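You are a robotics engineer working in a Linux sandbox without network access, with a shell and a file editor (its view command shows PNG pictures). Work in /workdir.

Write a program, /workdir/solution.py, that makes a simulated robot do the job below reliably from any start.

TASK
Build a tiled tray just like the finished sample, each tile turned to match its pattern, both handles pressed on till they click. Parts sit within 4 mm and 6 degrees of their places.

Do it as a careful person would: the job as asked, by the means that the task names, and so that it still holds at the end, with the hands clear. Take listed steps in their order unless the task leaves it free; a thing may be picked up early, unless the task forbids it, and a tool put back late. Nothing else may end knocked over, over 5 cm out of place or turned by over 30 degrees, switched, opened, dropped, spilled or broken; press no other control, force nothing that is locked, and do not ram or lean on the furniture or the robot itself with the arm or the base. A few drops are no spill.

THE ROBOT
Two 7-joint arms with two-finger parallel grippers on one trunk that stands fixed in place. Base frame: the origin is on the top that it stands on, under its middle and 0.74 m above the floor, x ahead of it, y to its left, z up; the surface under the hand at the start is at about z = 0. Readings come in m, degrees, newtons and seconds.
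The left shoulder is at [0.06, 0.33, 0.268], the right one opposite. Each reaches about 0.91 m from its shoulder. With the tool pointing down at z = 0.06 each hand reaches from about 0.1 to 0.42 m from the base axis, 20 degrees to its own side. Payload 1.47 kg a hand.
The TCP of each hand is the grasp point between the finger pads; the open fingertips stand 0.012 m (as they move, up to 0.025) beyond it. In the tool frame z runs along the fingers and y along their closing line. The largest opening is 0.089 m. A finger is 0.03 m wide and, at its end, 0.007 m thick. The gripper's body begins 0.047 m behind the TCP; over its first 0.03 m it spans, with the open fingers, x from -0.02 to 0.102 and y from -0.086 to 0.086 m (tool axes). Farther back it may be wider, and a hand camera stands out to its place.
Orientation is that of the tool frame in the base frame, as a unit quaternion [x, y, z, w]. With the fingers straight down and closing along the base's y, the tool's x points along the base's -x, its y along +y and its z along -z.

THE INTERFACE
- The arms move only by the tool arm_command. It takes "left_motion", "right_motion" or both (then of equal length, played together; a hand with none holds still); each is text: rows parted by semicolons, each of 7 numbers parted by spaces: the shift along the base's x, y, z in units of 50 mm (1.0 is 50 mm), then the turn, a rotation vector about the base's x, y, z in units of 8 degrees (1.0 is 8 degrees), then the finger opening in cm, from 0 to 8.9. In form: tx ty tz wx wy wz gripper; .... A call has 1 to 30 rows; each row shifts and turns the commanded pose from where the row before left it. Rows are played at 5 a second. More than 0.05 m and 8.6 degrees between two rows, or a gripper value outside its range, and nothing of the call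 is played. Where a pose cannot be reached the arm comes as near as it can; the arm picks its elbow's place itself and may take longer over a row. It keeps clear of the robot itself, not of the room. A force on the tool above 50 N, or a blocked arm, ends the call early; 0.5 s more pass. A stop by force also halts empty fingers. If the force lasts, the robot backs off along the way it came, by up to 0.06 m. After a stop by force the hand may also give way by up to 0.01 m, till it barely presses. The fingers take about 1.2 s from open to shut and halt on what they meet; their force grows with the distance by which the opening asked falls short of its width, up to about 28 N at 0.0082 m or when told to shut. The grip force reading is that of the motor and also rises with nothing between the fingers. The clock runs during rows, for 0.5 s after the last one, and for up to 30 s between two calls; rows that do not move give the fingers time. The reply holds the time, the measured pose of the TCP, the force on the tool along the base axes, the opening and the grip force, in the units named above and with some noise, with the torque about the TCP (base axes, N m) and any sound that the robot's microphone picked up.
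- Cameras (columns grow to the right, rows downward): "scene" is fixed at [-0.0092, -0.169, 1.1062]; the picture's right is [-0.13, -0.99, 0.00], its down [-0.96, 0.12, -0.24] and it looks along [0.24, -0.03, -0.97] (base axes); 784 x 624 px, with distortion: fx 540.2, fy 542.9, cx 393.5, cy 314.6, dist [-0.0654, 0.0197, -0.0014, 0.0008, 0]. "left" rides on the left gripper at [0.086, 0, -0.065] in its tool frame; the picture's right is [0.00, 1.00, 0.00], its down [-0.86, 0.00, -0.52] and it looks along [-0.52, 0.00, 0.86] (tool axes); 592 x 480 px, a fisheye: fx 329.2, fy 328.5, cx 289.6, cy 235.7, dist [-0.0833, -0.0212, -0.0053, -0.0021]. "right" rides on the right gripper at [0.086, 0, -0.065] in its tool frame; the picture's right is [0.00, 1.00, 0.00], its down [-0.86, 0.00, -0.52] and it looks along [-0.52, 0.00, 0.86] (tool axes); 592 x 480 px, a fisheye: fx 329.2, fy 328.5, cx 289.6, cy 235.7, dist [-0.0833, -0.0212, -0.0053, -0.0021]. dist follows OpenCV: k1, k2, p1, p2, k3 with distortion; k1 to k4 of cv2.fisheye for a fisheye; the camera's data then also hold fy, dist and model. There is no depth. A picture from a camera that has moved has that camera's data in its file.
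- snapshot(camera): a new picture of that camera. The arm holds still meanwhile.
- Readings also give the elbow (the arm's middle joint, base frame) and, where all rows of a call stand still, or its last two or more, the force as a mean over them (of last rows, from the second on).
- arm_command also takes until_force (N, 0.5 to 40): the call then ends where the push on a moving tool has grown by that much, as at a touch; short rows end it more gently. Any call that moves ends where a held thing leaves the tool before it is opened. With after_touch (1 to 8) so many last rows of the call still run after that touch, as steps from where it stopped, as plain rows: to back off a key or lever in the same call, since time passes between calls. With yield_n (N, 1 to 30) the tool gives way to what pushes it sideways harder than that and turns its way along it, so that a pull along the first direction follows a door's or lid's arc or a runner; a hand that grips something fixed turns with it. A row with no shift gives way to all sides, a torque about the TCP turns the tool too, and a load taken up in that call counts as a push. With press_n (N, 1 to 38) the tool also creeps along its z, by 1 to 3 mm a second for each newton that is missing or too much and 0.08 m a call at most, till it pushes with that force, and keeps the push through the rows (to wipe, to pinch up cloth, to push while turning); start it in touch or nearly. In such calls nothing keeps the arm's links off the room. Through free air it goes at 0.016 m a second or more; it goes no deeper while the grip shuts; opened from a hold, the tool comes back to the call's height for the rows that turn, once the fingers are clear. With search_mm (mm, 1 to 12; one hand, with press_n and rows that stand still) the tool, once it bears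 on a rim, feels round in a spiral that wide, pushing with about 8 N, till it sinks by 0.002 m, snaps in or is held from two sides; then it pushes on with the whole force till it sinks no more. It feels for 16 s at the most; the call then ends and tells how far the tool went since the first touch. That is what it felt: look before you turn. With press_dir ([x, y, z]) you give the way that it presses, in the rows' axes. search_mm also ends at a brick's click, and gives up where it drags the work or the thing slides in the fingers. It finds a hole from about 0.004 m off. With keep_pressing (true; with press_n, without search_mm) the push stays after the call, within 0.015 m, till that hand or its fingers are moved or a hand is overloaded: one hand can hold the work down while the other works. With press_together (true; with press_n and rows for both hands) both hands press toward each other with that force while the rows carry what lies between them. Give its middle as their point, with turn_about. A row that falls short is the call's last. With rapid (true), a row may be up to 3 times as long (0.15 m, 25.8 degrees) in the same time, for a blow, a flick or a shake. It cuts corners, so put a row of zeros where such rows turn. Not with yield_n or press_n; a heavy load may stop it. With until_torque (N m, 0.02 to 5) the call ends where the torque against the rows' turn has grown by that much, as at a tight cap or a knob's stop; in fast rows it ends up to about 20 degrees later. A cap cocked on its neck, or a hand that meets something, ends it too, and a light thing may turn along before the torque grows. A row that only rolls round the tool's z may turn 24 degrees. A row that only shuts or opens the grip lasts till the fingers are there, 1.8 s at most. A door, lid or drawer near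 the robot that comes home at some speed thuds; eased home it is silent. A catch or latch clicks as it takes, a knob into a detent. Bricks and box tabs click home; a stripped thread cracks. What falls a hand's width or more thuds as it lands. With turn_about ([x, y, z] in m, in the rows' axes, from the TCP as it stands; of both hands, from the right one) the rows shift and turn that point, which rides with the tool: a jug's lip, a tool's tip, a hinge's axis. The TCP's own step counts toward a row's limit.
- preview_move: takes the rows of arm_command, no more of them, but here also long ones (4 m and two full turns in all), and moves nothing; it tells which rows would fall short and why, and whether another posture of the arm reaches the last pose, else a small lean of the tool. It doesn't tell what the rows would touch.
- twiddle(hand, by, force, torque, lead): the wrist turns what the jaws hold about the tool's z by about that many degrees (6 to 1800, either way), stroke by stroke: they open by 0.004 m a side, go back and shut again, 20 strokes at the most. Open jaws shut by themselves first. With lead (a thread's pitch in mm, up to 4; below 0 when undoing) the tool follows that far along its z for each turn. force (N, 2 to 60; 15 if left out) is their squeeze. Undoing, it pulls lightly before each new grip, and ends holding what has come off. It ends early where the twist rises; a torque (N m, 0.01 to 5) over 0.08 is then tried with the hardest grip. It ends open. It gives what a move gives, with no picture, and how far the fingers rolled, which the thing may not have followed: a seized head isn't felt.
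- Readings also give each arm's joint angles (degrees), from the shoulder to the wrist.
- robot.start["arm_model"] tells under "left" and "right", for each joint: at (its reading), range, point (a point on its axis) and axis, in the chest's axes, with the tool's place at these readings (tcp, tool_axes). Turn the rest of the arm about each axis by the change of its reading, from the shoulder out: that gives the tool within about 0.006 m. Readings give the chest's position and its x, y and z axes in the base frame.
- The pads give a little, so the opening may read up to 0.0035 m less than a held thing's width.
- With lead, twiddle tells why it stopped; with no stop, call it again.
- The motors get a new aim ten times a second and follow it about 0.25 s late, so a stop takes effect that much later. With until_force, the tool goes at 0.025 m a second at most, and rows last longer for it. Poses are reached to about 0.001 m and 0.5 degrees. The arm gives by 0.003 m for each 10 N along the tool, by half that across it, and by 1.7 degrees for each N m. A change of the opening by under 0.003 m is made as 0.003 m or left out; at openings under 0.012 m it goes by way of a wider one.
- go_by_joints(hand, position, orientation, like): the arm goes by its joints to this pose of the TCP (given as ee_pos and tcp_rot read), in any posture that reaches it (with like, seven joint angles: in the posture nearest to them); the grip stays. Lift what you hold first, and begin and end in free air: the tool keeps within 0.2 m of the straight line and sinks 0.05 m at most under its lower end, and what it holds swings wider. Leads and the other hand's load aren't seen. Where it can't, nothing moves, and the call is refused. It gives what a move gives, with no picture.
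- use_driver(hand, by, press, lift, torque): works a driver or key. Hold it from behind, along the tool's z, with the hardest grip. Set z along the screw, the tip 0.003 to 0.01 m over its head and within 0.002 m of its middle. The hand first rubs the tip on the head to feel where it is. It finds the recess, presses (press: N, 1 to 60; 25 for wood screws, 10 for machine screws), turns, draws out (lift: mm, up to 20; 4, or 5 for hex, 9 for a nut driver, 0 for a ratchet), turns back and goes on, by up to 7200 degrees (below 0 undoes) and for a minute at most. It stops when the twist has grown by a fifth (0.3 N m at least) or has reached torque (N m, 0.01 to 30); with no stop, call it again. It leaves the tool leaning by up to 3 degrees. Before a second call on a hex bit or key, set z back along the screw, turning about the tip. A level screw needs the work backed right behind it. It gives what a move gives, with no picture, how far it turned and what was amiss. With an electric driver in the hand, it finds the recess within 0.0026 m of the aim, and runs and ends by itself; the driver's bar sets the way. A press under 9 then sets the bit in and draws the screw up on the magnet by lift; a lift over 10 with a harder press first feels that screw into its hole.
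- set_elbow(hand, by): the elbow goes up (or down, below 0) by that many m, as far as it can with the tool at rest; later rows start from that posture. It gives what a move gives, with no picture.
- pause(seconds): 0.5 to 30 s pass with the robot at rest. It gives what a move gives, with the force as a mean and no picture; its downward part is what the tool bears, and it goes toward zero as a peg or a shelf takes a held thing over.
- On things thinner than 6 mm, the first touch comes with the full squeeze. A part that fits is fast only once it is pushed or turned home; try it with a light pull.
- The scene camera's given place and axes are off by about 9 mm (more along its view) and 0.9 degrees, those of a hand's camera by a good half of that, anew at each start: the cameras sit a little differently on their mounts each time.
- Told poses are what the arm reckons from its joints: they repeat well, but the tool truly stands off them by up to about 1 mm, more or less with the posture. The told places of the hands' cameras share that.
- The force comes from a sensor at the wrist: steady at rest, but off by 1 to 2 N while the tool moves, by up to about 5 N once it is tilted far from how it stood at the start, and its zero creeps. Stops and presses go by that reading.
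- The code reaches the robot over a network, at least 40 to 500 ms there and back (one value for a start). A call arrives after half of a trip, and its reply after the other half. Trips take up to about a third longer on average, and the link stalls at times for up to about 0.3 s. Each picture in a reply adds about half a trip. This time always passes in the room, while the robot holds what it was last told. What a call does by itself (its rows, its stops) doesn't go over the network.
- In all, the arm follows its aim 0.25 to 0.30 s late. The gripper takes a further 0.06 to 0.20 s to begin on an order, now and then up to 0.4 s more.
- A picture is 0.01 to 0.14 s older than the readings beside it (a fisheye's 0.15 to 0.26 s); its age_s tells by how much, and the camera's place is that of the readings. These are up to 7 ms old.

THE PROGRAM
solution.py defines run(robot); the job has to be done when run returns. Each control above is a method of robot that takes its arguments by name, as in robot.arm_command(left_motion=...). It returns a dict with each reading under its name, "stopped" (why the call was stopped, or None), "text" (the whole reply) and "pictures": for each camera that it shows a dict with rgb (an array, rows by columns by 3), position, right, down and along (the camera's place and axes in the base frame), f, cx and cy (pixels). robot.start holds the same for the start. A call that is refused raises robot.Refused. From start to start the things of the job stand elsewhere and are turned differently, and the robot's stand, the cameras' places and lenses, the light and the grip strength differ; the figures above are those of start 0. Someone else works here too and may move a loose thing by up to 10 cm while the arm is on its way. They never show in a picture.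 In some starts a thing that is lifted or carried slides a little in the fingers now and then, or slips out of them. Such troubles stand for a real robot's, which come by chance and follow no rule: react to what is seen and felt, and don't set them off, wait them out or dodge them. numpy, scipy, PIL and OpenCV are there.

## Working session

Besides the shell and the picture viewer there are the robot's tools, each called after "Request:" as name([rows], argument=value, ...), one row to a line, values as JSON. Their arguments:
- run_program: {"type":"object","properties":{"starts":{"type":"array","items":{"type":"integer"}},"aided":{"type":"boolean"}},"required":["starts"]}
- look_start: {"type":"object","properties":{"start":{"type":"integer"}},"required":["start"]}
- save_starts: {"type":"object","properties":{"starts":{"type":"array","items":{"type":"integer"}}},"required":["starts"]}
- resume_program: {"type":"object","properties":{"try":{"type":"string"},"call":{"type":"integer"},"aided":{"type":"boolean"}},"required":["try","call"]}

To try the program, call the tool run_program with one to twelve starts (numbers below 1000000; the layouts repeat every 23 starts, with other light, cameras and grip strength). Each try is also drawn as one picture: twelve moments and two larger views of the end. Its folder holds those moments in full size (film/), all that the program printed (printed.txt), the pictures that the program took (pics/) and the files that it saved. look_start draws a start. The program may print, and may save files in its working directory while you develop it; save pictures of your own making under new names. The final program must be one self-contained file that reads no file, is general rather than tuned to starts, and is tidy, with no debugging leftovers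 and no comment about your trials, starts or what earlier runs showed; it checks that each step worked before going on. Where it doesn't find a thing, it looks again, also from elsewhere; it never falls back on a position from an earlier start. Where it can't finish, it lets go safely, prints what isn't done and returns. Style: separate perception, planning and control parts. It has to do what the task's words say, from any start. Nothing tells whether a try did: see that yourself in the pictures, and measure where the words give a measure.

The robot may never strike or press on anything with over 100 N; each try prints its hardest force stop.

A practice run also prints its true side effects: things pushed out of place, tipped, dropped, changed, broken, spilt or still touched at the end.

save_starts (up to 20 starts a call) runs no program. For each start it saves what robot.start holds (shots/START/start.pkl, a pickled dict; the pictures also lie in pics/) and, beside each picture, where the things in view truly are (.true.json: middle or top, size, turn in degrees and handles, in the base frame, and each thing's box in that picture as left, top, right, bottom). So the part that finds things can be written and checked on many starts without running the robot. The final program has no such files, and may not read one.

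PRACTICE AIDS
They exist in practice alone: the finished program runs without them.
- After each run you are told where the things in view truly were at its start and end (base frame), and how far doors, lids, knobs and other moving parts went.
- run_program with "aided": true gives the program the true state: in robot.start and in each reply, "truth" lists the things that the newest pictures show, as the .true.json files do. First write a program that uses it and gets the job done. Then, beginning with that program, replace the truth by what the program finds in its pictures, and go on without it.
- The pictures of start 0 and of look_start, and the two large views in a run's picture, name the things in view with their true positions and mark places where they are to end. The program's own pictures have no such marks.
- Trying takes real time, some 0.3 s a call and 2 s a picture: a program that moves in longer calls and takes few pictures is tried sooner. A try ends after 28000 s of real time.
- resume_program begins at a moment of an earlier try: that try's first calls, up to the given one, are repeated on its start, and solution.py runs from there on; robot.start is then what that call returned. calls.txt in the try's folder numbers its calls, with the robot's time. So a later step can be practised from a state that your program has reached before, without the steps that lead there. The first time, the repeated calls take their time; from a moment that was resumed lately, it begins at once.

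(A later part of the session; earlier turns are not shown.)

```bash
cd /workdir && cat src/d_arm.py
```

```text
# ======================================================================================
# Planning: the arms and the room they move in
# ======================================================================================

def hand_spheres(opening):
    """Gripper and camera in the tool frame, without the flat ends of the fingers."""
    tip, half = fingertip(opening), opening / 2
    parts = [beads(0.041, (0, 0, -0.15), (0, 0, -0.085)), beads(0.021, (0.045, 0, -0.105), (0.088, 0, -0.07))]
    for side in (1, -1):
        parts += [beads(0.02, (0, side * 0.04, -0.088), (0, side * (half + 0.023), tip - 0.063), step=0.02),
                  beads(0.016, (0, side * (half + 0.006), tip - 0.035))]
    return np.vstack(parts)


def finger_spheres(opening):
    """The flat ends of the fingers in the tool frame."""
    return np.array([(x, side * (opening / 2 + 0.0035), fingertip(opening) - back, 0.0035)
                     for x in np.linspace(-0.012, 0.012, 5) for side in (1, -1) for back in (0.0035, 0.012)])


class Arm:
    """Kinematics of one arm. Links and axes are those of the right arm folded up; the left one mirrors it."""

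    FOLDED = np.array([0, 0, 0, np.pi, 0, 0, 0])
    POINTS = np.array([(0, 0, .268), (0, 0, .268), (0, 0, .561), (.0525, 0, .561), (.13, 0, .2185),
                       (.13, 0, .2185), (.206, 0, .1215)])
    TOOL = pose((.206, 0, -.0285), X * np.pi)
    LINKS = (beads(.048, (0, 0, .05), (0, 0, .15)),
             beads(.048, (0, 0, .19), (0, 0, .268), (0, .04, .268)),
             beads(.047, (0, .085, .268), (0, .085, .375), (0, 0, .385), (0, 0, .44)),
             beads(.046, (0, 0, .48), (.0525, 0, .561), (.0525, -.04, .561)),
             beads(.045, (.0525, -.08, .561), (.13, -.08, .48), (.13, 0, .48), (.13, 0, .42)),
             np.vstack([beads(.042, (.13, 0, .385), (.13, -.01, .35)),
                        beads(.033, (.13, -.04, .335), (.13, -.07, .29), (.13, -.072, .2185))]),
             beads(.043, (.13, -.035, .2185), (.13, .04, .2185), (.206, 0, .2185), (.206, 0, .16)))
    LIMIT_MARGIN = 7 * DEG

    def __init__(self, side, model):
        self.side = side
        mirror = 1 if side == "right" else -1
        self.base = np.array([*model["point"][0][:2], 0.0])
        self.axes = np.array([Z * mirror, Y, Z * mirror, Y, -Z * mirror, Y, -Z * mirror])
        self.points = self.POINTS + self.base
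        self.tool = shift(*self.base) @ self.TOOL
        self.links = [moved_spheres(shift(*self.base), link * [1, mirror, 1, 1]) for link in self.LINKS]
        self.low, self.high = np.array(model["range"]).T * DEG + [[self.LIMIT_MARGIN], [-self.LIMIT_MARGIN]]
        self.high[3] += 3 * DEG                         # near the base the elbow has to fold nearly shut
        self.low[3], self.low[5] = 45 * DEG, 10 * DEG   # neither the elbow nor the wrist is ever straight

    def frames(self, postures):
        """How each link is moved from the folded arm: [..., 8, 4, 4]."""
        postures = np.asarray(postures) - self.FOLDED
        frames = [np.broadcast_to(np.eye(4), postures.shape[:-1] + (4, 4))]
        for joint, (axis, point) in enumerate(zip(self.axes, self.points)):
            step = frames[0].copy()
            step[..., :3, :3] = rotations(axis, postures[..., joint])
            step[..., :3, 3] = point - step[..., :3, :3] @ point
            frames.append(frames[-1] @ step)
        return np.stack(frames, -3)

    def tool_poses(self, postures):
        return self.frames(postures)[..., 7, :, :] @ self.tool

    def spheres(self, postures, hand):
        """Centres [..., n, 3], radii and link numbers of the arm with the given spheres on its tool."""
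        links = self.links + [moved_spheres(self.tool, hand)]
        frames = self.frames(postures)
        centres = [link[:, :3] @ np.swapaxes(frames[..., i, :3, :3], -1, -2) + frames[..., i, None, :3, 3]
                   for i, link in enumerate(links)]
        numbers = np.repeat(np.arange(8), [len(link) for link in links])
        return np.concatenate(centres, -2), np.vstack(links)[:, 3], numbers

    def postures(self, tool):
        """Postures within the joints' ranges that reach a pose, in closed form for a sweep of the last joint."""
        axes, shoulder, elbow, wrist = self.axes, self.points[0], self.points[3], self.points[4]
        roll = np.tile(np.linspace(self.low[6], self.high[6], 57), 4)
        first, second = np.repeat([[0, 0, 1, 1], [0, 1, 0, 1]], 57, axis=1)
        moved = tool @ inverse(self.tool)
        wrist_turn = moved[:3, :3] @ rotations(axes[6], -roll)
        centre = apply(moved, self.points[6]) + rotate(wrist_turn, wrist - self.points[6])
        fore, upper = wrist - elbow, shoulder - elbow
        bend = angles_giving(axes[3], fore, upper, (fore @ fore + upper @ upper - norm(centre - shoulder) ** 2) / 2)[1]
        from_fore = elbow - wrist + rotate(rotations(axes[3], -bend), upper)
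        from_wrist = unrotate(wrist_turn, shoulder - centre)
        twist = np.choose(first, angles_giving(axes[4], axes[5], from_fore, dot(axes[5], from_wrist)))
        nod = angle_about(axes[5], from_wrist, unrotate(rotations(axes[4], twist), from_fore))
        lower = rotations(axes[3], bend) @ rotations(axes[4], twist) @ rotations(axes[5], nod)
        upper_turn = wrist_turn @ np.swapaxes(lower, -1, -2)
        lean = np.choose(second, angles_giving(axes[1], axes[2], axes[0], rotate(upper_turn, axes[2]) @ axes[0]))
        swing = angle_about(axes[0], rotate(rotations(axes[1], lean), axes[2]), rotate(upper_turn, axes[2]))
        rest = np.swapaxes(rotations(axes[0], swing) @ rotations(axes[1], lean), -1, -2) @ upper_turn
        swivel = angle_about(axes[2], X, rotate(rest, X))
        found = wrap(np.c_[swing, lean, swivel, bend, twist, nod, roll]) + self.FOLDED
        return found[self.within_range(found)]

    def within_range(self, postures, slack=0.0):
        return ((postures >= self.low - slack - 1e-9) & (postures <= self.high + slack + 1e-9)).all(-1)

    def follow(self, postures, goal, steps=4):
        """Where postures drift when rows take the tool straight to a goal: [steps, n, 7]; nan if they fail."""
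        start, trail = self.tool_poses(postures[0]), []
        for share in np.arange(1, steps + 1) / steps:
            aim = blend(start, goal, share)
            for _ in range(2):
                frames = self.frames(postures)
                tools = frames[:, 7] @ self.tool
                axes = rotate(frames[:, :7, :3, :3], self.axes)
                points = rotate(frames[:, :7, :3, :3], self.points) + frames[:, :7, :3, 3]
                jacobian = np.concatenate([np.cross(axes, tools[:, None, :3, 3] - points), axes], -1)
                twist = np.cross(tools[:, :3, :3], aim[:3, :3], axis=-2).sum(-1) / 2
                error = np.c_[aim[:3, 3] - tools[:, :3, 3], twist]
                gram = np.swapaxes(jacobian, 1, 2) @ jacobian + 1e-5 * np.eye(6)
                postures = postures + rotate(jacobian, np.linalg.solve(gram, error[..., None])[..., 0])
            reached = norm(self.tool_poses(postures)[:, :3, 3] - aim[:3, 3]) < MM
            trail.append(np.where(reached[:, None], postures, np.nan))
        return np.array(trail)

    def awkwardness(self, postures):
        """Small for an upright elbow, an untwisted forearm and joints far from their stops."""
        elbow = self.frames(postures)[..., 3, :, :] @ np.append(self.points[3], 1)
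        room = np.minimum(postures - self.low, self.high - postures)
        return (0.5 * abs(postures[..., 2]) + 0.5 * abs(postures[..., 4]) + 0.15 * postures[..., 4] ** 2
                + 3 * (0.57 - elbow[..., 2]) + 2 * np.maximum(0.25 - room, 0).sum(-1))


MAST = np.vstack([beads(.05, (0, 0, .03), (0, 0, .05)), beads(.035, (.05, 0, .09), (-.08, 0, .09)),
                  beads(.022, (0, 0, .12), (-.2, 0, .8))])


def sphere_gaps(centres, radii, others, other_radii):
    """The least gap between two sets of spheres, for each leading index."""
    squares = (dot(centres, centres)[..., None] + dot(others, others)[..., None, :]
               - 2 * centres @ np.swapaxes(others, -1, -2))
    return (np.sqrt(np.maximum(squares, 0)) - radii[:, None] - other_radii).min((-1, -2))


def self_gaps(centres, radii, links):
    pairs = ((links <= 1, links >= 4), (links == 2, links >= 5), ((links == 3) | (links == 4), links == 7))
    gaps = [sphere_gaps(centres[..., a, :], radii[a], centres[..., b, :], radii[b]) for a, b in pairs]
    forearm = sphere_gaps(centres[..., links == 5, :], radii[links == 5], centres[..., links == 7, :], radii[links == 7])
    return np.min(gaps + [forearm + 0.01], 0)


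class Obstacles:
    """All that one arm has to keep clear of."""

    def __init__(self, arm, fixtures, parts, other_arm_spheres):
        self.arm, self.other = arm, other_arm_spheres
        self.fixtures = boxes_of(fixtures) if fixtures else None
        self.parts = boxes_of(parts) if parts else None

    def gaps(self, postures, hand):
        """For each posture, the room to spare toward tall things, and toward the bench and the parts on it."""
        centres, radii, links = self.arm.spheres(postures, hand)
        gap = self_gaps(centres, radii, links) - 0.015
        centres, radii = centres[..., links > 1, :], radii[links > 1]
        tall = [gap, sphere_gaps(centres, radii, MAST[:, :3], MAST[:, 3]) - 0.012,
                sphere_gaps(centres, radii, *self.other) - 0.025]
        if self.fixtures:
            tall.append((box_gaps(centres, *self.fixtures).min(-1) - radii).min(-1) - 0.008)
        low = centres[..., 2] - radii
        near = low < 0.1
        if self.parts and near.any():
            low[near] = np.minimum(low[near], box_gaps(centres[near], *self.parts).min(-1)
                                   - np.broadcast_to(radii, low.shape)[near])
        return np.min(tall, 0), low.min(-1)

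    def clear(self, postures, hand, above=0.0):
        tall, low = self.gaps(postures, hand)
        return (tall > 0) & (low > above)


class Reach:
    """A way to use an arm: the tool's poses from the first on, the posture for the first, and what it costs."""

    def __init__(self, poses, cost=0.0, **details):
        self.poses, self.cost, self.posture = poses, cost, None
        self.__dict__.update(details)


def travel(a, b):
    return norm((a - b) * (1, 1, .7, 1, .7, .5, .35))


def best_reach(obstacles, options, hand, start=None):
    """The cheapest option for which the arm has a posture that is clear all along; None if there is none."""
    arm = obstacles.arm
    postures = [arm.postures(option.poses[0]) for option in options]
    owners = np.repeat(np.arange(len(options)), [len(found) for found in postures])
    if not len(owners):
        return None
    postures = np.vstack(postures)
    costs = arm.awkwardness(postures) + np.array([option.cost for option in options])[owners]
    if start is not None:
        costs += 0.5 * travel(postures, start)
    best, order = None, np.argsort(costs)
    for batch in np.array_split(order, len(order) // 40 + 1):
        if best and costs[batch[0]] > best.cost:
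            break
        batch = batch[obstacles.clear(postures[batch], hand)]
        for owner in np.unique(owners[batch]):
            chosen = batch[owners[batch] == owner]
            trail = postures[chosen][None]
            for goal in options[owner].poses[1:]:
                alive = np.isfinite(trail[-1]).all(-1)
                chosen, trail = chosen[alive], trail[:, alive]
                if len(chosen):
                    trail = np.concatenate([trail, arm.follow(trail[-1], goal)])
            alive = arm.within_range(trail, 2 * DEG).all(0)
            if not alive.any():
                continue
            chosen, trail = chosen[alive], trail[:, alive]
            tall, low = (gap.min(0) for gap in obstacles.gaps(trail, hand))
            total = np.where((tall > 0) & (low > 0), costs[chosen] + 50 * np.maximum(0.025 - tall, 0), np.inf)
            if total.min() < (best.cost if best else np.inf):
                best = Reach(**{k: v for k, v in vars(options[owner]).items() if k != "cost"}, cost=total.min())
                best.posture = postures[chosen[total.argmin()]]
    return best


# Lean of the shoulder and bend of the elbow, in degrees, for stops on a way that is not straight.
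STOPOVERS = np.array([(-25, 110), (-5, 110), (15, 110), (-25, 140), (-5, 140), (-16, 155), (-25, 163)])


def plan_route(obstacles, start, goal, hand, refused, carrying):
    """Postures to pass on the way to a goal, each leg straight in the joints; None if no way is clear.

    Legs like those that the robot has refused are left out. A load is kept low, so that it has not far to fall.
    """
    arm = obstacles.arm
    ends = np.array([start, goal])
    tall_floor, low_floor = (min(want, gap.min() - 0.003) for want, gap in zip((0.005, 0.012), obstacles.gaps(ends, hand)))

    @functools.lru_cache(None)
    def leg_clear(i, j):
        if any(travel(nodes[i], a) + travel(nodes[j], b) < 0.45 for a, b in refused):
            return False
        postures = np.linspace(nodes[i], nodes[j], int(travel(nodes[i], nodes[j]) / 0.06) + 4)
        tall, low = obstacles.gaps(postures, hand)
        path = arm.tool_poses(postures)[:, :3, 3]
        bulge = norm(path - np.linspace(path[0], path[-1], len(path))).max()
        return (tall.min() > tall_floor and low.min() > low_floor and bulge < 0.18
                and path[:, 2].min() > min(path[0, 2], path[-1, 2]) - 0.035)

    nodes = [start, goal]
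    if leg_clear(0, 1):
        return [goal]
    stops = [arm.follow(end[None], shift(z=rise) @ arm.tool_poses(end))[-1, 0] for end in ends for rise in (0.04, 0.12, 0.22)]
    for share, (lean, bend) in itertools.product((0, .25, .5, .75, 1), STOPOVERS * DEG):
        swing, _, swivel, _, _, _, roll = (1 - share) * start + share * goal
        stops.append(np.array([swing + swivel, lean, 0, bend, 0, np.pi - lean - bend, roll]))
        stops.append(np.array([swing, lean, swivel, bend, 0, np.pi - lean - bend, roll]))
    stops = np.array(stops)
    stops = stops[arm.within_range(stops, 2 * DEG)]
    nodes += list(stops[obstacles.clear(stops, hand, 0.012)])
    heights = arm.tool_poses(np.array(nodes))[:, 2, 3]
    lengths = travel(np.array(nodes)[:, None], np.array(nodes)[None]) + 0.3 + 15 * carrying * np.maximum(heights - 0.09, 0)
    for _ in range(400):
        total, before = dijkstra(lengths, indices=0, return_predecessors=True)
        if total[1] > 100:
            return None
        path = [1]
        while path[0] != 0:
            path.insert(0, before[path[0]])
        blocked = next(((i, j) for i, j in zip(path, path[1:]) if not leg_clear(i, j)), None)
        if blocked is None:
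            return [nodes[i] for i in path[1:]]
        lengths[blocked] = 1000
    return None


def viewing_options(target, distance, unlike=None):
    """Tool poses from which the camera has a point in its clear field; costlier if turned like a given yaw."""
    options = []
    in_tool = apply(NOMINAL_MOUNT, np.array([0, -np.sin(12 * DEG), np.cos(12 * DEG)]) * distance)
    for yaw, pitch in itertools.product(np.arange(0, 360, 30) * DEG, (0, 15 * DEG, -15 * DEG)):
        tool = tool_pose((0, 0, 0), yaw, pitch)
        tool[:3, 3] = target - apply(tool, in_tool)
        cost = 0.0 if pitch >= 0 else 0.8
        if unlike is not None:
            cost += sum(3 * max(1 - abs(wrap(yaw - other)) / (75 * DEG), 0) for other in unlike)
        options.append(Reach([tool], cost, yaw=yaw))
    return options
```

```bash
cd /workdir && cat src/e_plan.py src/f_hand.py
```

```text
# ======================================================================================
# Planning: the tray, the grips and free places
# ======================================================================================

LIFT = 0.055            # parts are carried this far above their places
TILE_PITCH = 0.0505     # along the finished tray
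SPACED_PITCH = 0.064    # leaves room for the fingers between the tiles of a row
ROW_PITCH = 0.0512


def raised(placement, height):
    return shift(z=height) @ placement


class Slot:
    """A place for one part, in the frame of the tray's bottom. The part is first set down at its start."""

    def __init__(self, kind, place, start=None):
        self.kind, self.place, self.part = kind, place, None
        self.start = place if start is None else start

    def holds(self, placement):
        """Whether a part with that pose sits here, or on the way here from the start."""
        nearest = self.place.copy()
        nearest[0, 3] = np.clip(placement[0, 3], *sorted((self.start[0, 3], self.place[0, 3])))
        off = min(norm(apply(nearest @ half_turn, self.kind.corners) - apply(placement, self.kind.corners)).max()
                  for half_turn in symmetries(self.kind))
        return off < (9 if self.kind is HANDLE else 5.5) * MM


def symmetries(kind):
    return [np.eye(4)] if kind in TILES else [np.eye(4), turn(Z, np.pi)]


def tile_slot(column, row):
    """The sample's pattern: blue borders face outward, and the two halves of the flower face each other."""
    if row and abs(column) > 1:
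        kind, yaw = CORNER, np.arctan2(row, np.sign(column)) - np.pi / 4
    elif row or abs(column) > 1:
        kind, yaw = BORDER, np.arctan2(row, 0 if row else column)
    else:
        kind, yaw = FLOWER, np.arctan2(0, -column)
    return Slot(kind, *(flat_pose(column * pitch, row * ROW_PITCH, 9 * MM, yaw) for pitch in (TILE_PITCH, SPACED_PITCH)))


class Tray:
    """The tray's bottom and the slots on it."""

    def __init__(self, bottom):
        self.bottom = bottom
        self.long_rails = [Slot(LONG_RAIL, shift(0, side * 84.5 * MM, 10 * MM)) for side in (1, -1)]
        self.short_rails, self.handles = ([Slot(kind, flat_pose(side * 109.5 * MM, 0, height, np.pi / 2)) for side in (1, -1)]
                                          for kind, height in ((SHORT_RAIL, 10 * MM), (HANDLE, 60 * MM)))
        self.rows = [[tile_slot(column, row) for column in (-1.5, -0.5, 0.5, 1.5)] for row in (1, -1, 0)]
        self.tiles = [slot for row in self.rows for slot in row]
        self.slots = self.long_rails + self.tiles + self.short_rails + self.handles

    def parts(self):
        return [self.bottom] + [slot.part for slot in self.slots if slot.part]

    def woodwork(self):
        return [part for part in self.parts() if "wood" in part.kind.colour]

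    def move(self, change):
        for part in self.parts():
            part.pose = change @ part.pose

    def local(self, part):
        return inverse(self.bottom.pose) @ part.pose

    def row_end(self, row, outward):
        """How far a row's tiles reach toward one end of the tray."""
        return max((outward * apply(self.local(slot.part), slot.kind.corners)[:, 0]).max() for slot in row)


class Grip:
    """A way to hold a part: the tool's pose in the part's frame, and the width between the fingers."""

    def __init__(self, roll, yaw, pitch, along, tip_height, width, cost):
        self.pose = turn(X, roll) @ turn(Z, yaw) @ tool_pose((along, 0, tip_height), 0, pitch) @ shift(z=-fingertip(width))
        self.width, self.cost, self.roll, self.along = width, cost, roll, along


SLANTS = (0, 14 * DEG, 24 * DEG)    # a slanting hand reaches nearer to its base and farther from it


@functools.lru_cache(None)
def grips_of(kind, slant):
    """Families of grips; in each, the same grip from deep to shallow.

    Rails and handles are best held with one end right under the camera, where it can be measured.
    """
    pitches = {slant, -slant}
    if kind in TILES:
        return [[Grip(0, yaw, pitch, 0, -depth * MM, kind.width, (7.5 - depth) / 2) for depth in (7.5, 6, 4.5, 3)]
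                for yaw in np.arange(4) * np.pi / 2 for pitch in pitches]
    best, families = 0.092 - kind.length / 2, []
    rolls = np.array([0, 20, -20, 40, -40, 60, -60, 79, -79, 100, -100]) * DEG if kind is HANDLE else rolls_of(kind)
    for roll, yaw, pitch, aside in itertools.product(rolls, (0, np.pi), pitches, (0, -0.016, -0.032, -0.06, 0.016, 0.032, 0.06)):
        cost = 40 * abs(aside)
        if kind is not HANDLE:
            width, height = (kind.width, kind.height) if abs(np.sin(roll)) < 0.5 else (kind.height, kind.width)
            families.append([Grip(roll, yaw, pitch, best + aside, height / 2 - depth * MM, width, cost + (14 - depth) / 20)
                             for depth in (14, 8.5)])
        elif abs(aside) < 0.04:
            families.append([Grip(roll, yaw, pitch, best + aside, -depth * MM, 11 * MM, cost + abs(roll) + (9 - depth) / 5)
                             for depth in (9, 6, 4, 3, 2, 0)])
    return families


def squared(held):
    """A part in the tool frame as the shut fingers leave it: midway between them and square to them."""
    axes = held.pose[:3, :3].T
    side = unit(Y - axes[0] * axes[0, 1]) if held.kind is HANDLE else axes[abs(axes[:, 1]).argmax()]
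    placement = pose(rotvec=np.cross(side * np.sign(side[1]), Y)) @ held.pose
    placement[:3, 3] = held.pose[:3, 3] * (1, 0, 1)
    return Part(held.kind, placement)


def part_spheres(part):
    """Small spheres along a part's edges, for checking the way on which it is carried."""
    points = [apply(part.pose @ solid.frame, np.array(list(itertools.product(
        *(np.linspace(-half, half, int(half / 0.025) + 2) if half > 0.0075 else [0] for half in solid.half)))))
        for solid in part.kind.solids]
    return np.c_[np.vstack(points), np.full(sum(map(len, points)), 0.005)]


def suits_mounting(kind, grip):
    return kind in TILES or (abs(grip.roll) < 25 * DEG and kind.length / 2 + grip.along < 0.1)


def tool_tilt(tool):
    return np.pi - tilt_of(tool)


def finger_room(tool, openings, boxes):
    """How far the fingers' ends stay from some boxes and from the bench."""
    spheres = moved_spheres(tool, np.vstack([finger_spheres(opening) for opening in openings]))
    return (np.minimum(box_gaps(spheres[:, :3], *boxes).min(-1), spheres[:, 2]) - spheres[:, 3]).min()


def pick_options(part, slant, grip_costs, others):
    """Ways to come down on a part with room for the fingers; grip_costs gives None for grips of no use."""
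    boxes, options = boxes_of([other for other in others if other is not part]), []
    for family in grips_of(part.kind, slant):
        tilt = tool_tilt(part.pose @ family[0].pose)
        if tilt > 28 * DEG:
            continue
        for grip, (slack, squeeze) in itertools.product(family, ((0.012, 0), (0.007, 0.8))):
            tool = part.pose @ grip.pose
            if finger_room(tool, (grip.width, grip.width + slack), boxes) > 0 and grip_costs(grip) is not None:
                cramped = finger_room(raised(tool, 2 * MM), (grip.width + slack + 0.006,), boxes) < 0
                options.append(Reach([raised(tool, LIFT), tool], grip.cost + grip_costs(grip) + squeeze + cramped + 4 * tilt,
                                     part=part, grip=grip, opening=grip.width + slack))
                break
    return options


def over_the_tray(tray, tool):
    """A tool pose shifted till its camera looks out over the tray's edges: from outside, shadows blur them."""
    camera = inverse(tray.bottom.pose) @ tool @ NOMINAL_MOUNT
    ahead = abs(np.cross(camera[:3, 0], Z))[:2]
    inside = np.array([BOARD.length, BOARD.width]) / 2 - 0.04 + 0.028 * ahead
    step = np.clip(camera[:2, 3], -inside, inside) - camera[:2, 3]
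    return shift(*tray.bottom.pose[:3, :2] @ step) @ tool


def mount_options(tray, slot, held, width, others):
    """Ways to lower a held part, given with its pose in the tool frame, into a slot with room for the fingers.

    They begin with lookouts: a rail or a handle shows best beside the tray, and the tray from above it.
    """
    beside = shift(*0.035 * tray.bottom.pose[:3, :3] @ unit(slot.place[:3, 3] * (1, 1, 0)))
    options = []
    for half_turn in symmetries(slot.kind):
        place = slot.start @ half_turn
        tool = tray.bottom.pose @ place @ inverse(held.pose)
        across = slot.kind in TILES and abs(tool[:3, 1] @ tray.bottom.pose[:3, 0]) < 0.9
        if not across and finger_room(tool, (width, width + 0.006), boxes_of(others)) > -0.3 * MM:
            above = raised(tool, LIFT)
            way = [over_the_tray(tray, above), above, tool]
            options.append(Reach(way, 0.0 if slot.kind in TILES else 1.5, place=place))
            if slot.kind not in TILES:
                options.append(Reach([beside @ above, *way], place=place))
    return options


def set_down_options(held, width, base, area, others, bottom):
    """Ways to leave a held part on a free bit of the bench round an arm's base, as upright as the hand allows."""
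    up = held.pose[:3, 2]
    roll = np.arctan2(up[1], -up[2]) if held.kind not in TILES else 0.0
    limit = (75 if held.kind is HANDLE else 62) * DEG
    lean = turn(X, (roll - np.clip(roll, -limit, limit)) * np.sign(held.pose[0, 0]))
    model = Part(held.kind, lean).resting()
    tool = model.pose @ inverse(held.pose)
    hand = moved_spheres(tool, np.vstack([hand_spheres(width + 0.008), finger_spheres(width), finger_spheres(width + 0.008)]))
    tool = raised(tool, max(0.8 * MM - (hand[:, 2] - hand[:, 3]).min(), 0))
    spine = np.linspace(-1, 1, 9)[:, None] * X * held.kind.length / 2
    boxes, options = boxes_of(others), []
    for radius, heading, yaw in itertools.product((0.3, 0.37, 0.44, 0.52, 0.6), np.arange(-110, 111, 10) * DEG, np.arange(8) * np.pi / 4):
        spot = flat_pose(*(base + radius * rotations(Z, heading) @ X), heading + yaw)
        points = apply(spot, spine)
        room = min(box_gaps(points, *boxes).min(), (points[:, :2] - area[0]).min(), (area[1] - points[:, :2]).min())
        if room > held.kind.width / 2 + 0.035:
            down = spot @ tool
            back = down @ shift(z=-0.03)
            options.append(Reach([raised(down, LIFT), down, back, raised(back, LIFT - 0.02)],
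                                 3 * abs(radius - 0.38) + 20 * max(0.09 - room, 0)
                                 + 20 * max(0.12 - box_gaps(points, *boxes_of([bottom])).min(), 0), spot=spot))
    return options


WORKING_POINTS = grid((-0.135, -0.07, 0, 0.07, 0.135), (-0.085, -0.04, 0.04, 0.085)).reshape(-1, 3)
TRAY_COVER = grid(np.linspace(-0.1175, 0.1175, 13), np.linspace(-0.0925, 0.0925, 11)).reshape(-1, 3)


def cramping(points, fixtures):
    """By how much the hand lacks room when it works at some points, for each leading index."""
    points = points * (1, 1, 0)
    lacks = [0.06 - box_gaps(points + 0.09 * Z, *boxes_of(fixtures)).min(-1), 0.18 - norm(points)]
    lacks += [0.225 - norm(points - (0.06, y, 0)) for y in (0.33, -0.33)]
    return np.maximum(np.max(lacks, axis=(0, -1)), 0)


def in_the_way(placements, part, margin):
    """Whether a part is within a margin of the tray's bottom at any of some poses."""
    points = np.vstack([apply(placement, TRAY_COVER) for placement in placements])
    heights = part.corners()[:, 2]
    return min(box_gaps(points * (1, 1, 0) + height * Z, *boxes_of([part])).min()
               for height in np.linspace(heights.min(), heights.max(), 4)) < margin


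def roomier_place(bottom, fixtures, rack, loose):
    """A pose nearby to slide the tray's bottom to and the loose parts in its way; None if it would not be worth it."""
    steps = np.array(list(itertools.product(np.arange(-9, 10) * 0.01, np.arange(-8, 9) * 0.015, np.arange(-8, 9) * 9 * DEG)))
    goals = np.array([shift(x, y) @ bottom.pose @ turn(Z, yaw) for x, y, yaw in steps])
    lacks = cramping(rotate(goals[:, None, :3, :3], WORKING_POINTS) + goals[:, None, :3, 3], fixtures)
    costs = 12 * lacks + norm(steps[:, :2]) + 0.12 * abs(steps[:, 2])
    best, least = None, costs[len(costs) // 2] - 0.06
    for index in np.argsort(costs):
        if costs[index] >= least:
            break
        way = [blend(bottom.pose, goals[index], share) for share in (0.25, 0.5, 0.75, 1)]
        if not in_the_way(way, rack, 0.006) and not in_the_way(way[-1:], rack, 0.025):
            blockers = [part for part in loose if in_the_way(way, part, 0.008)]
            if costs[index] + 0.04 * len(blockers) < least:
                best, least = (goals[index], blockers), costs[index] + 0.04 * len(blockers)
    return best


# ======================================================================================
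# Control: one hand
# ======================================================================================

WIDE_OPEN = 0.089


class Trouble(Exception):
    """A step did not work out."""


class Hand:
    """An arm with its gripper and camera."""

    def __init__(self, robot, side, readings):
        self.robot, self.side, self.readings = robot, side, readings
        self.arm = Arm(side, robot.start["arm_model"][side])
        self.camera = Camera()
        self.aim, self.opening = self.tool, WIDE_OPEN   # what the robot was last told
        self.held, self.held_width = None, 0.0          # a Part, with its pose in the tool frame
        self.heard = ""

    def reading(self, name):
        return np.array(self.readings[f"{self.side}_{name}"], float)

    @property
    def tool(self):
        return pose(self.reading("ee_pos"), Rotation.from_quat(self.reading("tcp_rot")).as_rotvec())

    @property
    def posture(self):
        return self.reading("joint angles") * DEG

    @property
    def width(self):
        return float(self.reading("gripper_width"))

    def grips(self, width):
        return -5 * MM < self.width - width < 2 * MM

    def spheres(self):
        held = [part_spheres(self.held)] if self.held else []
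        return np.vstack([hand_spheres(self.width), finger_spheres(self.width)] + held)

    def _take_in(self, reply, aims):
        """Notes a reply, and how far along its aims the tool got. Gives the reason if it was stopped."""
        self.readings.update(reply)
        self.heard += reply["text"]
        self.aim = aims[-1]
        if "is now the measured one" in reply["text"]:
            self.aim = self.tool
        elif reply["stopped"]:
            passed = [blend(a, b, share) for a, b in zip(aims, aims[1:]) for share in np.linspace(0, 1, 21)]
            self.aim = min(passed, key=lambda aim: norm(aim[:3, 3] - self.reading("ee_pos")))
        if self.held and not self.grips(self.held_width):
            lost, self.held = self.held, None
            raise Trouble(f"a {lost.kind.name} is not in the {self.side} hand")
        return reply["stopped"]

    def view_of(self, picture):
        return View(picture, self.camera, self.reading("ee_pos"), self.width)

    def look(self):
        return self.view_of(self.robot.snapshot(camera=self.side)["pictures"][self.side])

    def go(self, posture):
        """Goes straight in the joints to a posture. Tells whether the robot took the order."""
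        goal = self.arm.tool_poses(posture)
        try:
            reply = self.robot.go_by_joints(hand=self.side, position=goal[:3, 3].tolist(), like=(posture / DEG).tolist(),
                                            orientation=Rotation.from_matrix(goal[:3, :3]).as_quat().tolist())
        except self.robot.Refused:
            return False
        if self._take_in(reply, [self.aim, goal]) or gap_between(self.tool, goal)[0] > 0.01:
            self.aim = self.tool
            raise Trouble(f"the {self.side} arm was stopped on its way: {reply['stopped']}")
        return True

    def play(self, goals, step, **options):
        """Takes the tool straight from pose to pose in rows of a step's length. Gives the reason if it was stopped."""
        aims = [self.aim]
        for start, goal in zip([self.aim, *goals], goals):
            distance, angle = gap_between(start, goal)
            count = int(max(distance / step, angle / (350 * DEG * step))) + 1
            aims += [blend(start, goal, (row + 1) / count) for row in range(count)]
        for first in range(0, len(aims) - 1, 30):
            some = aims[first:first + 31]
            rows = [np.r_[(b - a)[:3, 3] / 0.05, rotvec_of(b @ inverse(a)) / (8 * DEG), self.opening * 100]
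                    for a, b in zip(some, some[1:])]
            motion = ";".join(" ".join(f"{value:.5f}" for value in row) for row in rows)
            stopped = self._take_in(self.robot.arm_command(**{f"{self.side}_motion": motion}, **options), some)
            if stopped:
                return stopped
        return None

    def move(self, *goals, step=0.02):
        """Moves through free air."""
        if abs(goals[-1] - self.aim).max() < 1e-5:
            return
        if self.play(goals, step) or gap_between(self.tool, goals[-1])[0] > 3 * MM:
            raise Trouble(f"the {self.side} hand does not get to where it should")

    def rise(self, height):
        self.play([raised(self.aim, min(height, 0.012)), raised(self.aim, height)], 0.02)

    def feel(self, goal, step, force):
        """Moves till the goal or till a touch. Gives the distance that is left."""
        way = unit((goal - self.aim)[:3, 3])
        self.play([goal], step, until_force=force)
        return (goal - self.tool)[:3, 3] @ way

    def open_to(self, opening):
        if abs(opening - self.opening) > MM:
            self.opening = opening
            self.play([self.aim], 0.02)

    def grasp(self, part, width):
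        """Shuts on a part that lies between the fingers, which centres it and turns it square to them."""
        self.held, self.held_width = squared(Part(part.kind, inverse(self.tool) @ part.pose)), width
        self.open_to(max(width - 0.01, 0))

    def release(self, slack):
        """Opens a little. Gives the part as it was last held."""
        part, self.held = Part(self.held.kind, self.tool @ self.held.pose), None
        self.open_to(self.held_width + slack)
        return part
```

```bash
cd /workdir && cat src/g_cell.py
```

```text
# ======================================================================================
# Control: both hands at the bench, and keeping track of what lies on it
# ======================================================================================

PART_COUNTS = {LONG_RAIL: 2, SHORT_RAIL: 2, HANDLE: 2, CORNER: 4, BORDER: 6, FLOWER: 2}
SURVEY_POINTS = [(.26, .02), (.4, .02), (.2, -.27), (.42, -.27), (.45, -.5), (.42, -.7), (.17, -.68), (.2, -.48)]


class Cell:
    """The two hands, and what is known of the bench and the parts on it."""

    def __init__(self, robot):
        readings = dict(robot.start)
        self.left, self.right = self.hands = [Hand(robot, side, readings) for side in ("left", "right")]
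        self.first_views = {hand: hand.view_of(robot.start["pictures"][hand.side]) for hand in self.hands}
        self.active, self.parking, self.refused = None, {}, []
        self.fixtures, self.rack, self.area = [], None, None
        self.tray, self.loose = None, []

    def other(self, hand):
        return self.left if hand is self.right else self.right

    def parts(self):
        """The low things on the bench."""
        return ([self.rack] if self.rack else []) + (self.tray.parts() if self.tray else []) + self.loose

    def scenery(self, view=None, hand=None):
        """All that may hide a thing, with what a hand carries."""
        carried = [Part(hand.held.kind, view.tool @ hand.held.pose)] if hand and hand.held else []
        return self.fixtures + [Part(PEDESTALS, np.eye(4))] + self.parts() + carried

    # ---- getting about

    def obstacles(self, hand):
        """What a hand has to keep clear of once it is given the bench."""
        other = self.other(hand)
        posture = self.parking_of(other) if other is self.active else other.posture
        return Obstacles(hand.arm, self.fixtures, self.parts(), other.arm.spheres(posture, other.spheres())[:2])

    def plan(self, hand, options, opening=None):
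        """The best of some ways, for the hand as it is or, where the fingers' room is already checked, for an opening."""
        spheres = hand.spheres() if opening is None else hand_spheres(opening)
        return best_reach(self.obstacles(hand), options, spheres, hand.posture)

    def travel_to(self, hand, posture):
        for _ in range(8):
            route = plan_route(self.obstacles(hand), hand.posture, posture, hand.spheres(), self.refused, bool(hand.held))
            if route is None:
                break
            while route and hand.go(route[0]):
                route.pop(0)
            if not route:
                return
            self.refused.append((hand.posture, route[0]))
        raise Trouble(f"no clear way for the {hand.side} arm")

    def parking_of(self, hand):
        """A posture that is up and out of the other hand's way."""
        if hand not in self.parking:
            outward = 1 if hand is self.left else -1
            options = [Reach([tool_pose(hand.arm.base + (0.3 * np.cos(heading), 0.3 * np.sin(heading), 0.3), heading + yaw)],
                             -2 * outward * heading)
                       for heading in outward * np.arange(0, 71, 10) * DEG for yaw in np.array([90, 180, 270]) * DEG]
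            reach = best_reach(Obstacles(hand.arm, self.fixtures, [], (MAST[:, :3], MAST[:, 3])), options, hand_spheres(WIDE_OPEN))
            if reach is None:
                raise Trouble(f"no place to park the {hand.side} hand")
            self.parking[hand] = reach.posture
        return self.parking[hand]

    def use(self, hand):
        """Gives the bench to a hand."""
        if hand is not self.active:
            self.travel_to(self.other(hand), self.parking_of(self.other(hand)))
            self.active = hand
        if not hand.camera.calibrated:
            self.calibrate(hand)

    # ---- looking

    def look_at(self, hand, target, distance, unlike=()):
        """Takes a picture of a point from about that far, if it can from another side than some earlier views."""
        reach = self.plan(hand, viewing_options(target, distance, [yaw_of(view.tool) + np.pi for view in unlike]))
        if reach is None:
            raise Trouble(f"the {hand.side} hand cannot look at {np.round(target, 2)}")
        self.travel_to(hand, reach.posture)
        return hand.look()

    def find_rack(self):
        """Finds the twelve tiles, and by them the rack and the bench's fixtures."""
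        for hand, view in self.first_views.items():
            hand.camera.white = bench_colour([view])
        view = self.first_views[self.left]
        tiles = find_tiles(view, np.array([RACK_X, view.eye[1], TILE_ON_RACK]), 0.3)
        for attempt in range(8):
            middle = np.array([RACK_X, 0.3 - 0.1 * attempt, TILE_ON_RACK])
            if tiles:
                middle[1] = rack_middle(tiles)
                self.fixtures, self.rack = [Part(FIXTURES, shift(y=middle[1]))], Part(RACK, shift(y=middle[1]))
                self.area, self.loose = BENCH_TOP + (0, middle[1]), tiles
            if len(tiles) >= (12 if attempt < 3 else 10):
                return
            view = self.look_at(self.left, middle, 0.32, [view] if attempt else [])
            tiles = apart(find_tiles(view, middle, 0.3) + tiles, 0.04)
        raise Trouble(f"found {len(tiles)} of the twelve tiles")

    def calibrate(self, hand):
        """Looks at the tiles from all sides to find how the hand's camera sits."""
        tiles = [part for part in self.parts() if part.kind in TILES]
        centre = np.append(np.median([tile.pose[:2, 3] for tile in tiles], axis=0), TILE_ON_RACK)
        toward = (hand.arm.base - centre)[:2]
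        centre[:2] += unit(toward) * np.clip(norm(toward) - 0.45, -0.04, 0.12)
        views = []
        for distance in (0.15, 0.15, 0.15, 0.15, 0.2, 0.26, 0.15, 0.2, 0.15):
            views.append(self.look_at(hand, centre, distance, views[-3:]))
            if len(views) >= 6:
                hand.camera.white = bench_colour(views + [self.first_views[hand]])
                calibrate(hand.camera, views, centre)
                if hand.camera.calibrated:
                    return
        raise Trouble(f"could not calibrate the {hand.side} camera")

    def survey(self):
        """Looks the bench over and finds the tray and all parts anew. Looks from other sides while any is missing."""
        self.use(self.right)
        self.right.open_to(WIDE_OPEN)
        views = []
        for distance in (0.34, 0.28, 0.24):
            earlier, views = views, []
            for number, (x, y) in enumerate(SURVEY_POINTS):
                try:
                    views.append(self.look_at(self.right, apply(self.rack.pose, (x, y, 0)), distance, earlier[number:number + 1]))
                except Trouble:
                    continue
            missing = self.take_stock(views, earlier)
            if not missing:
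                return
        raise Trouble("could not find: " + ", ".join(missing))

    def take_stock(self, views, earlier):
        """Sorts what some pictures show into the tray's slots and the loose parts. Names what is missing."""
        self.loose = []
        if not self.find_tray(views):
            return [BOARD.name]
        tray = self.tray
        for slot in tray.tiles:
            slot.part = None
        for kind in (*RAILS, HANDLE):
            for part in find_shapes(views, kind, self.lacking(kind), self.area, self.scenery()):
                self.sort_in(part)
            for slot in tray.slots:
                if slot.kind is kind and self.lacking(kind):
                    slot.part = slot.part or self.part_in(slot, views)
        for tile in all_tiles(views + earlier, self.scenery()):
            self.sort_in(tile)
        return [kind.name for kind in PART_COUNTS if self.lacking(kind)]

    def lacking(self, kind):
        return max(PART_COUNTS[kind] - sum(part.kind is kind for part in self.parts()), 0)

    def sort_in(self, part):
        for slot in self.tray.slots:
            if slot.kind is part.kind and not slot.part and slot.holds(self.tray.local(part)):
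                slot.part = part
                return
        self.loose.append(part)

    def find_tray(self, views):
        """Finds the tray as it is built so far, wherever it stands."""
        if self.tray is None:
            bottoms = find_shapes(views, BOARD, 1, self.area, self.scenery())
            self.tray = Tray(bottoms[0]) if bottoms else None
            return bool(bottoms)
        if self.fit_tray(views):
            return True
        woodwork, others = self.tray.woodwork(), [part for part in self.scenery() if part not in self.tray.parts()]
        anchor, fits = woodwork[:2][-1], []
        for guess in footprint_guesses(views, Part(anchor.kind, shift(z=anchor.pose[2, 3])), self.area, others, 6):
            for half_turn in symmetries(anchor.kind):
                jump = guess.pose @ half_turn @ inverse(anchor.pose)
                change, match = fit_outlines(views, [Part(part.kind, jump @ part.pose) for part in woodwork], flat_doubt(4, 2.5), others)
                fits.append((match - 0.05 * abs(yaw_of(jump)), change @ jump))
        match, change = max(fits, key=lambda fit: fit[0], default=(0, None))
        if match > 0.6:
            self.tray.move(change)
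        return match > 0.6

    def follow_tray(self, hand, view=None):
        """Brings the tray's pose up to date from where the hand is."""
        if not self.fit_tray([view or hand.look()], hand):
            raise Trouble("the tray is no longer where it was")

    def fit_tray(self, views, hand=None):
        """Fits the tray where it is believed to be. Tells whether it is there."""
        bottom = self.tray.bottom.pose
        self.tray.move(flat_pose(*bottom[:2, 3], 8 * MM, yaw_of(bottom)) @ inverse(bottom))
        change, match = fit_outlines(views, self.tray.woodwork(), flat_doubt(2, 1), self.scenery(views[0], hand))
        if match > 0.6:
            self.tray.move(change)
        return match > 0.6

    def part_in(self, slot, views):
        """The part that the pictures show at a slot's start, or None."""
        expected = Part(slot.kind, self.tray.bottom.pose @ slot.start)
        doubt = Doubt((1.5, 1.5, 1.5), (1, 1, 2)) if slot.kind in TILES else Doubt((.5, .5, 2 if slot.kind is HANDLE else .3), (.2, .2, .2))
        part, match = fit_part(views, expected, doubt, [other for other in self.scenery() if other is not slot.part])
        return part if slot.holds(self.tray.local(part)) and match > good_match(slot.kind) else None

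    def measure_held(self, hand, view):
        """Finds how a part sits in the fingers. Tells how far it has slid, or None if it is not seen.

        The depth and slope of a bar show poorly: they are taken to be as gripped unless they clearly are not.
        """
        kind, frame = hand.held.kind, view.tool @ shift(z=fingertip(hand.held_width) - 0.005)
        roll, give = 1 if kind is HANDLE else 0.3, 1 if kind in TILES else 0.15
        narrow, wide = Doubt((2, 0.5, give), (roll, give, 0.3), frame), Doubt((6, 0.5, 5), (6 * roll, 6, 0.5), frame)
        expected, others = Part(kind, view.tool @ hand.held.pose), self.scenery()
        free, free_match = fit_part([view], expected, wide, others)
        part, match = fit_part([view], expected, narrow, others)
        slid = norm(free.corners() - expected.corners()).max()
        if free_match > good_match(kind) and (slid > (3 if kind in TILES else 12) * MM or match < 0.5):
            part = fit_part([view], free, wide, others)[0]
        elif match < (0.4 if kind in TILES else 0.5):       # a held tile often glares
            return None
        hand.held.pose = inverse(view.tool) @ part.pose
        return norm(part.corners() - expected.corners()).max()
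```

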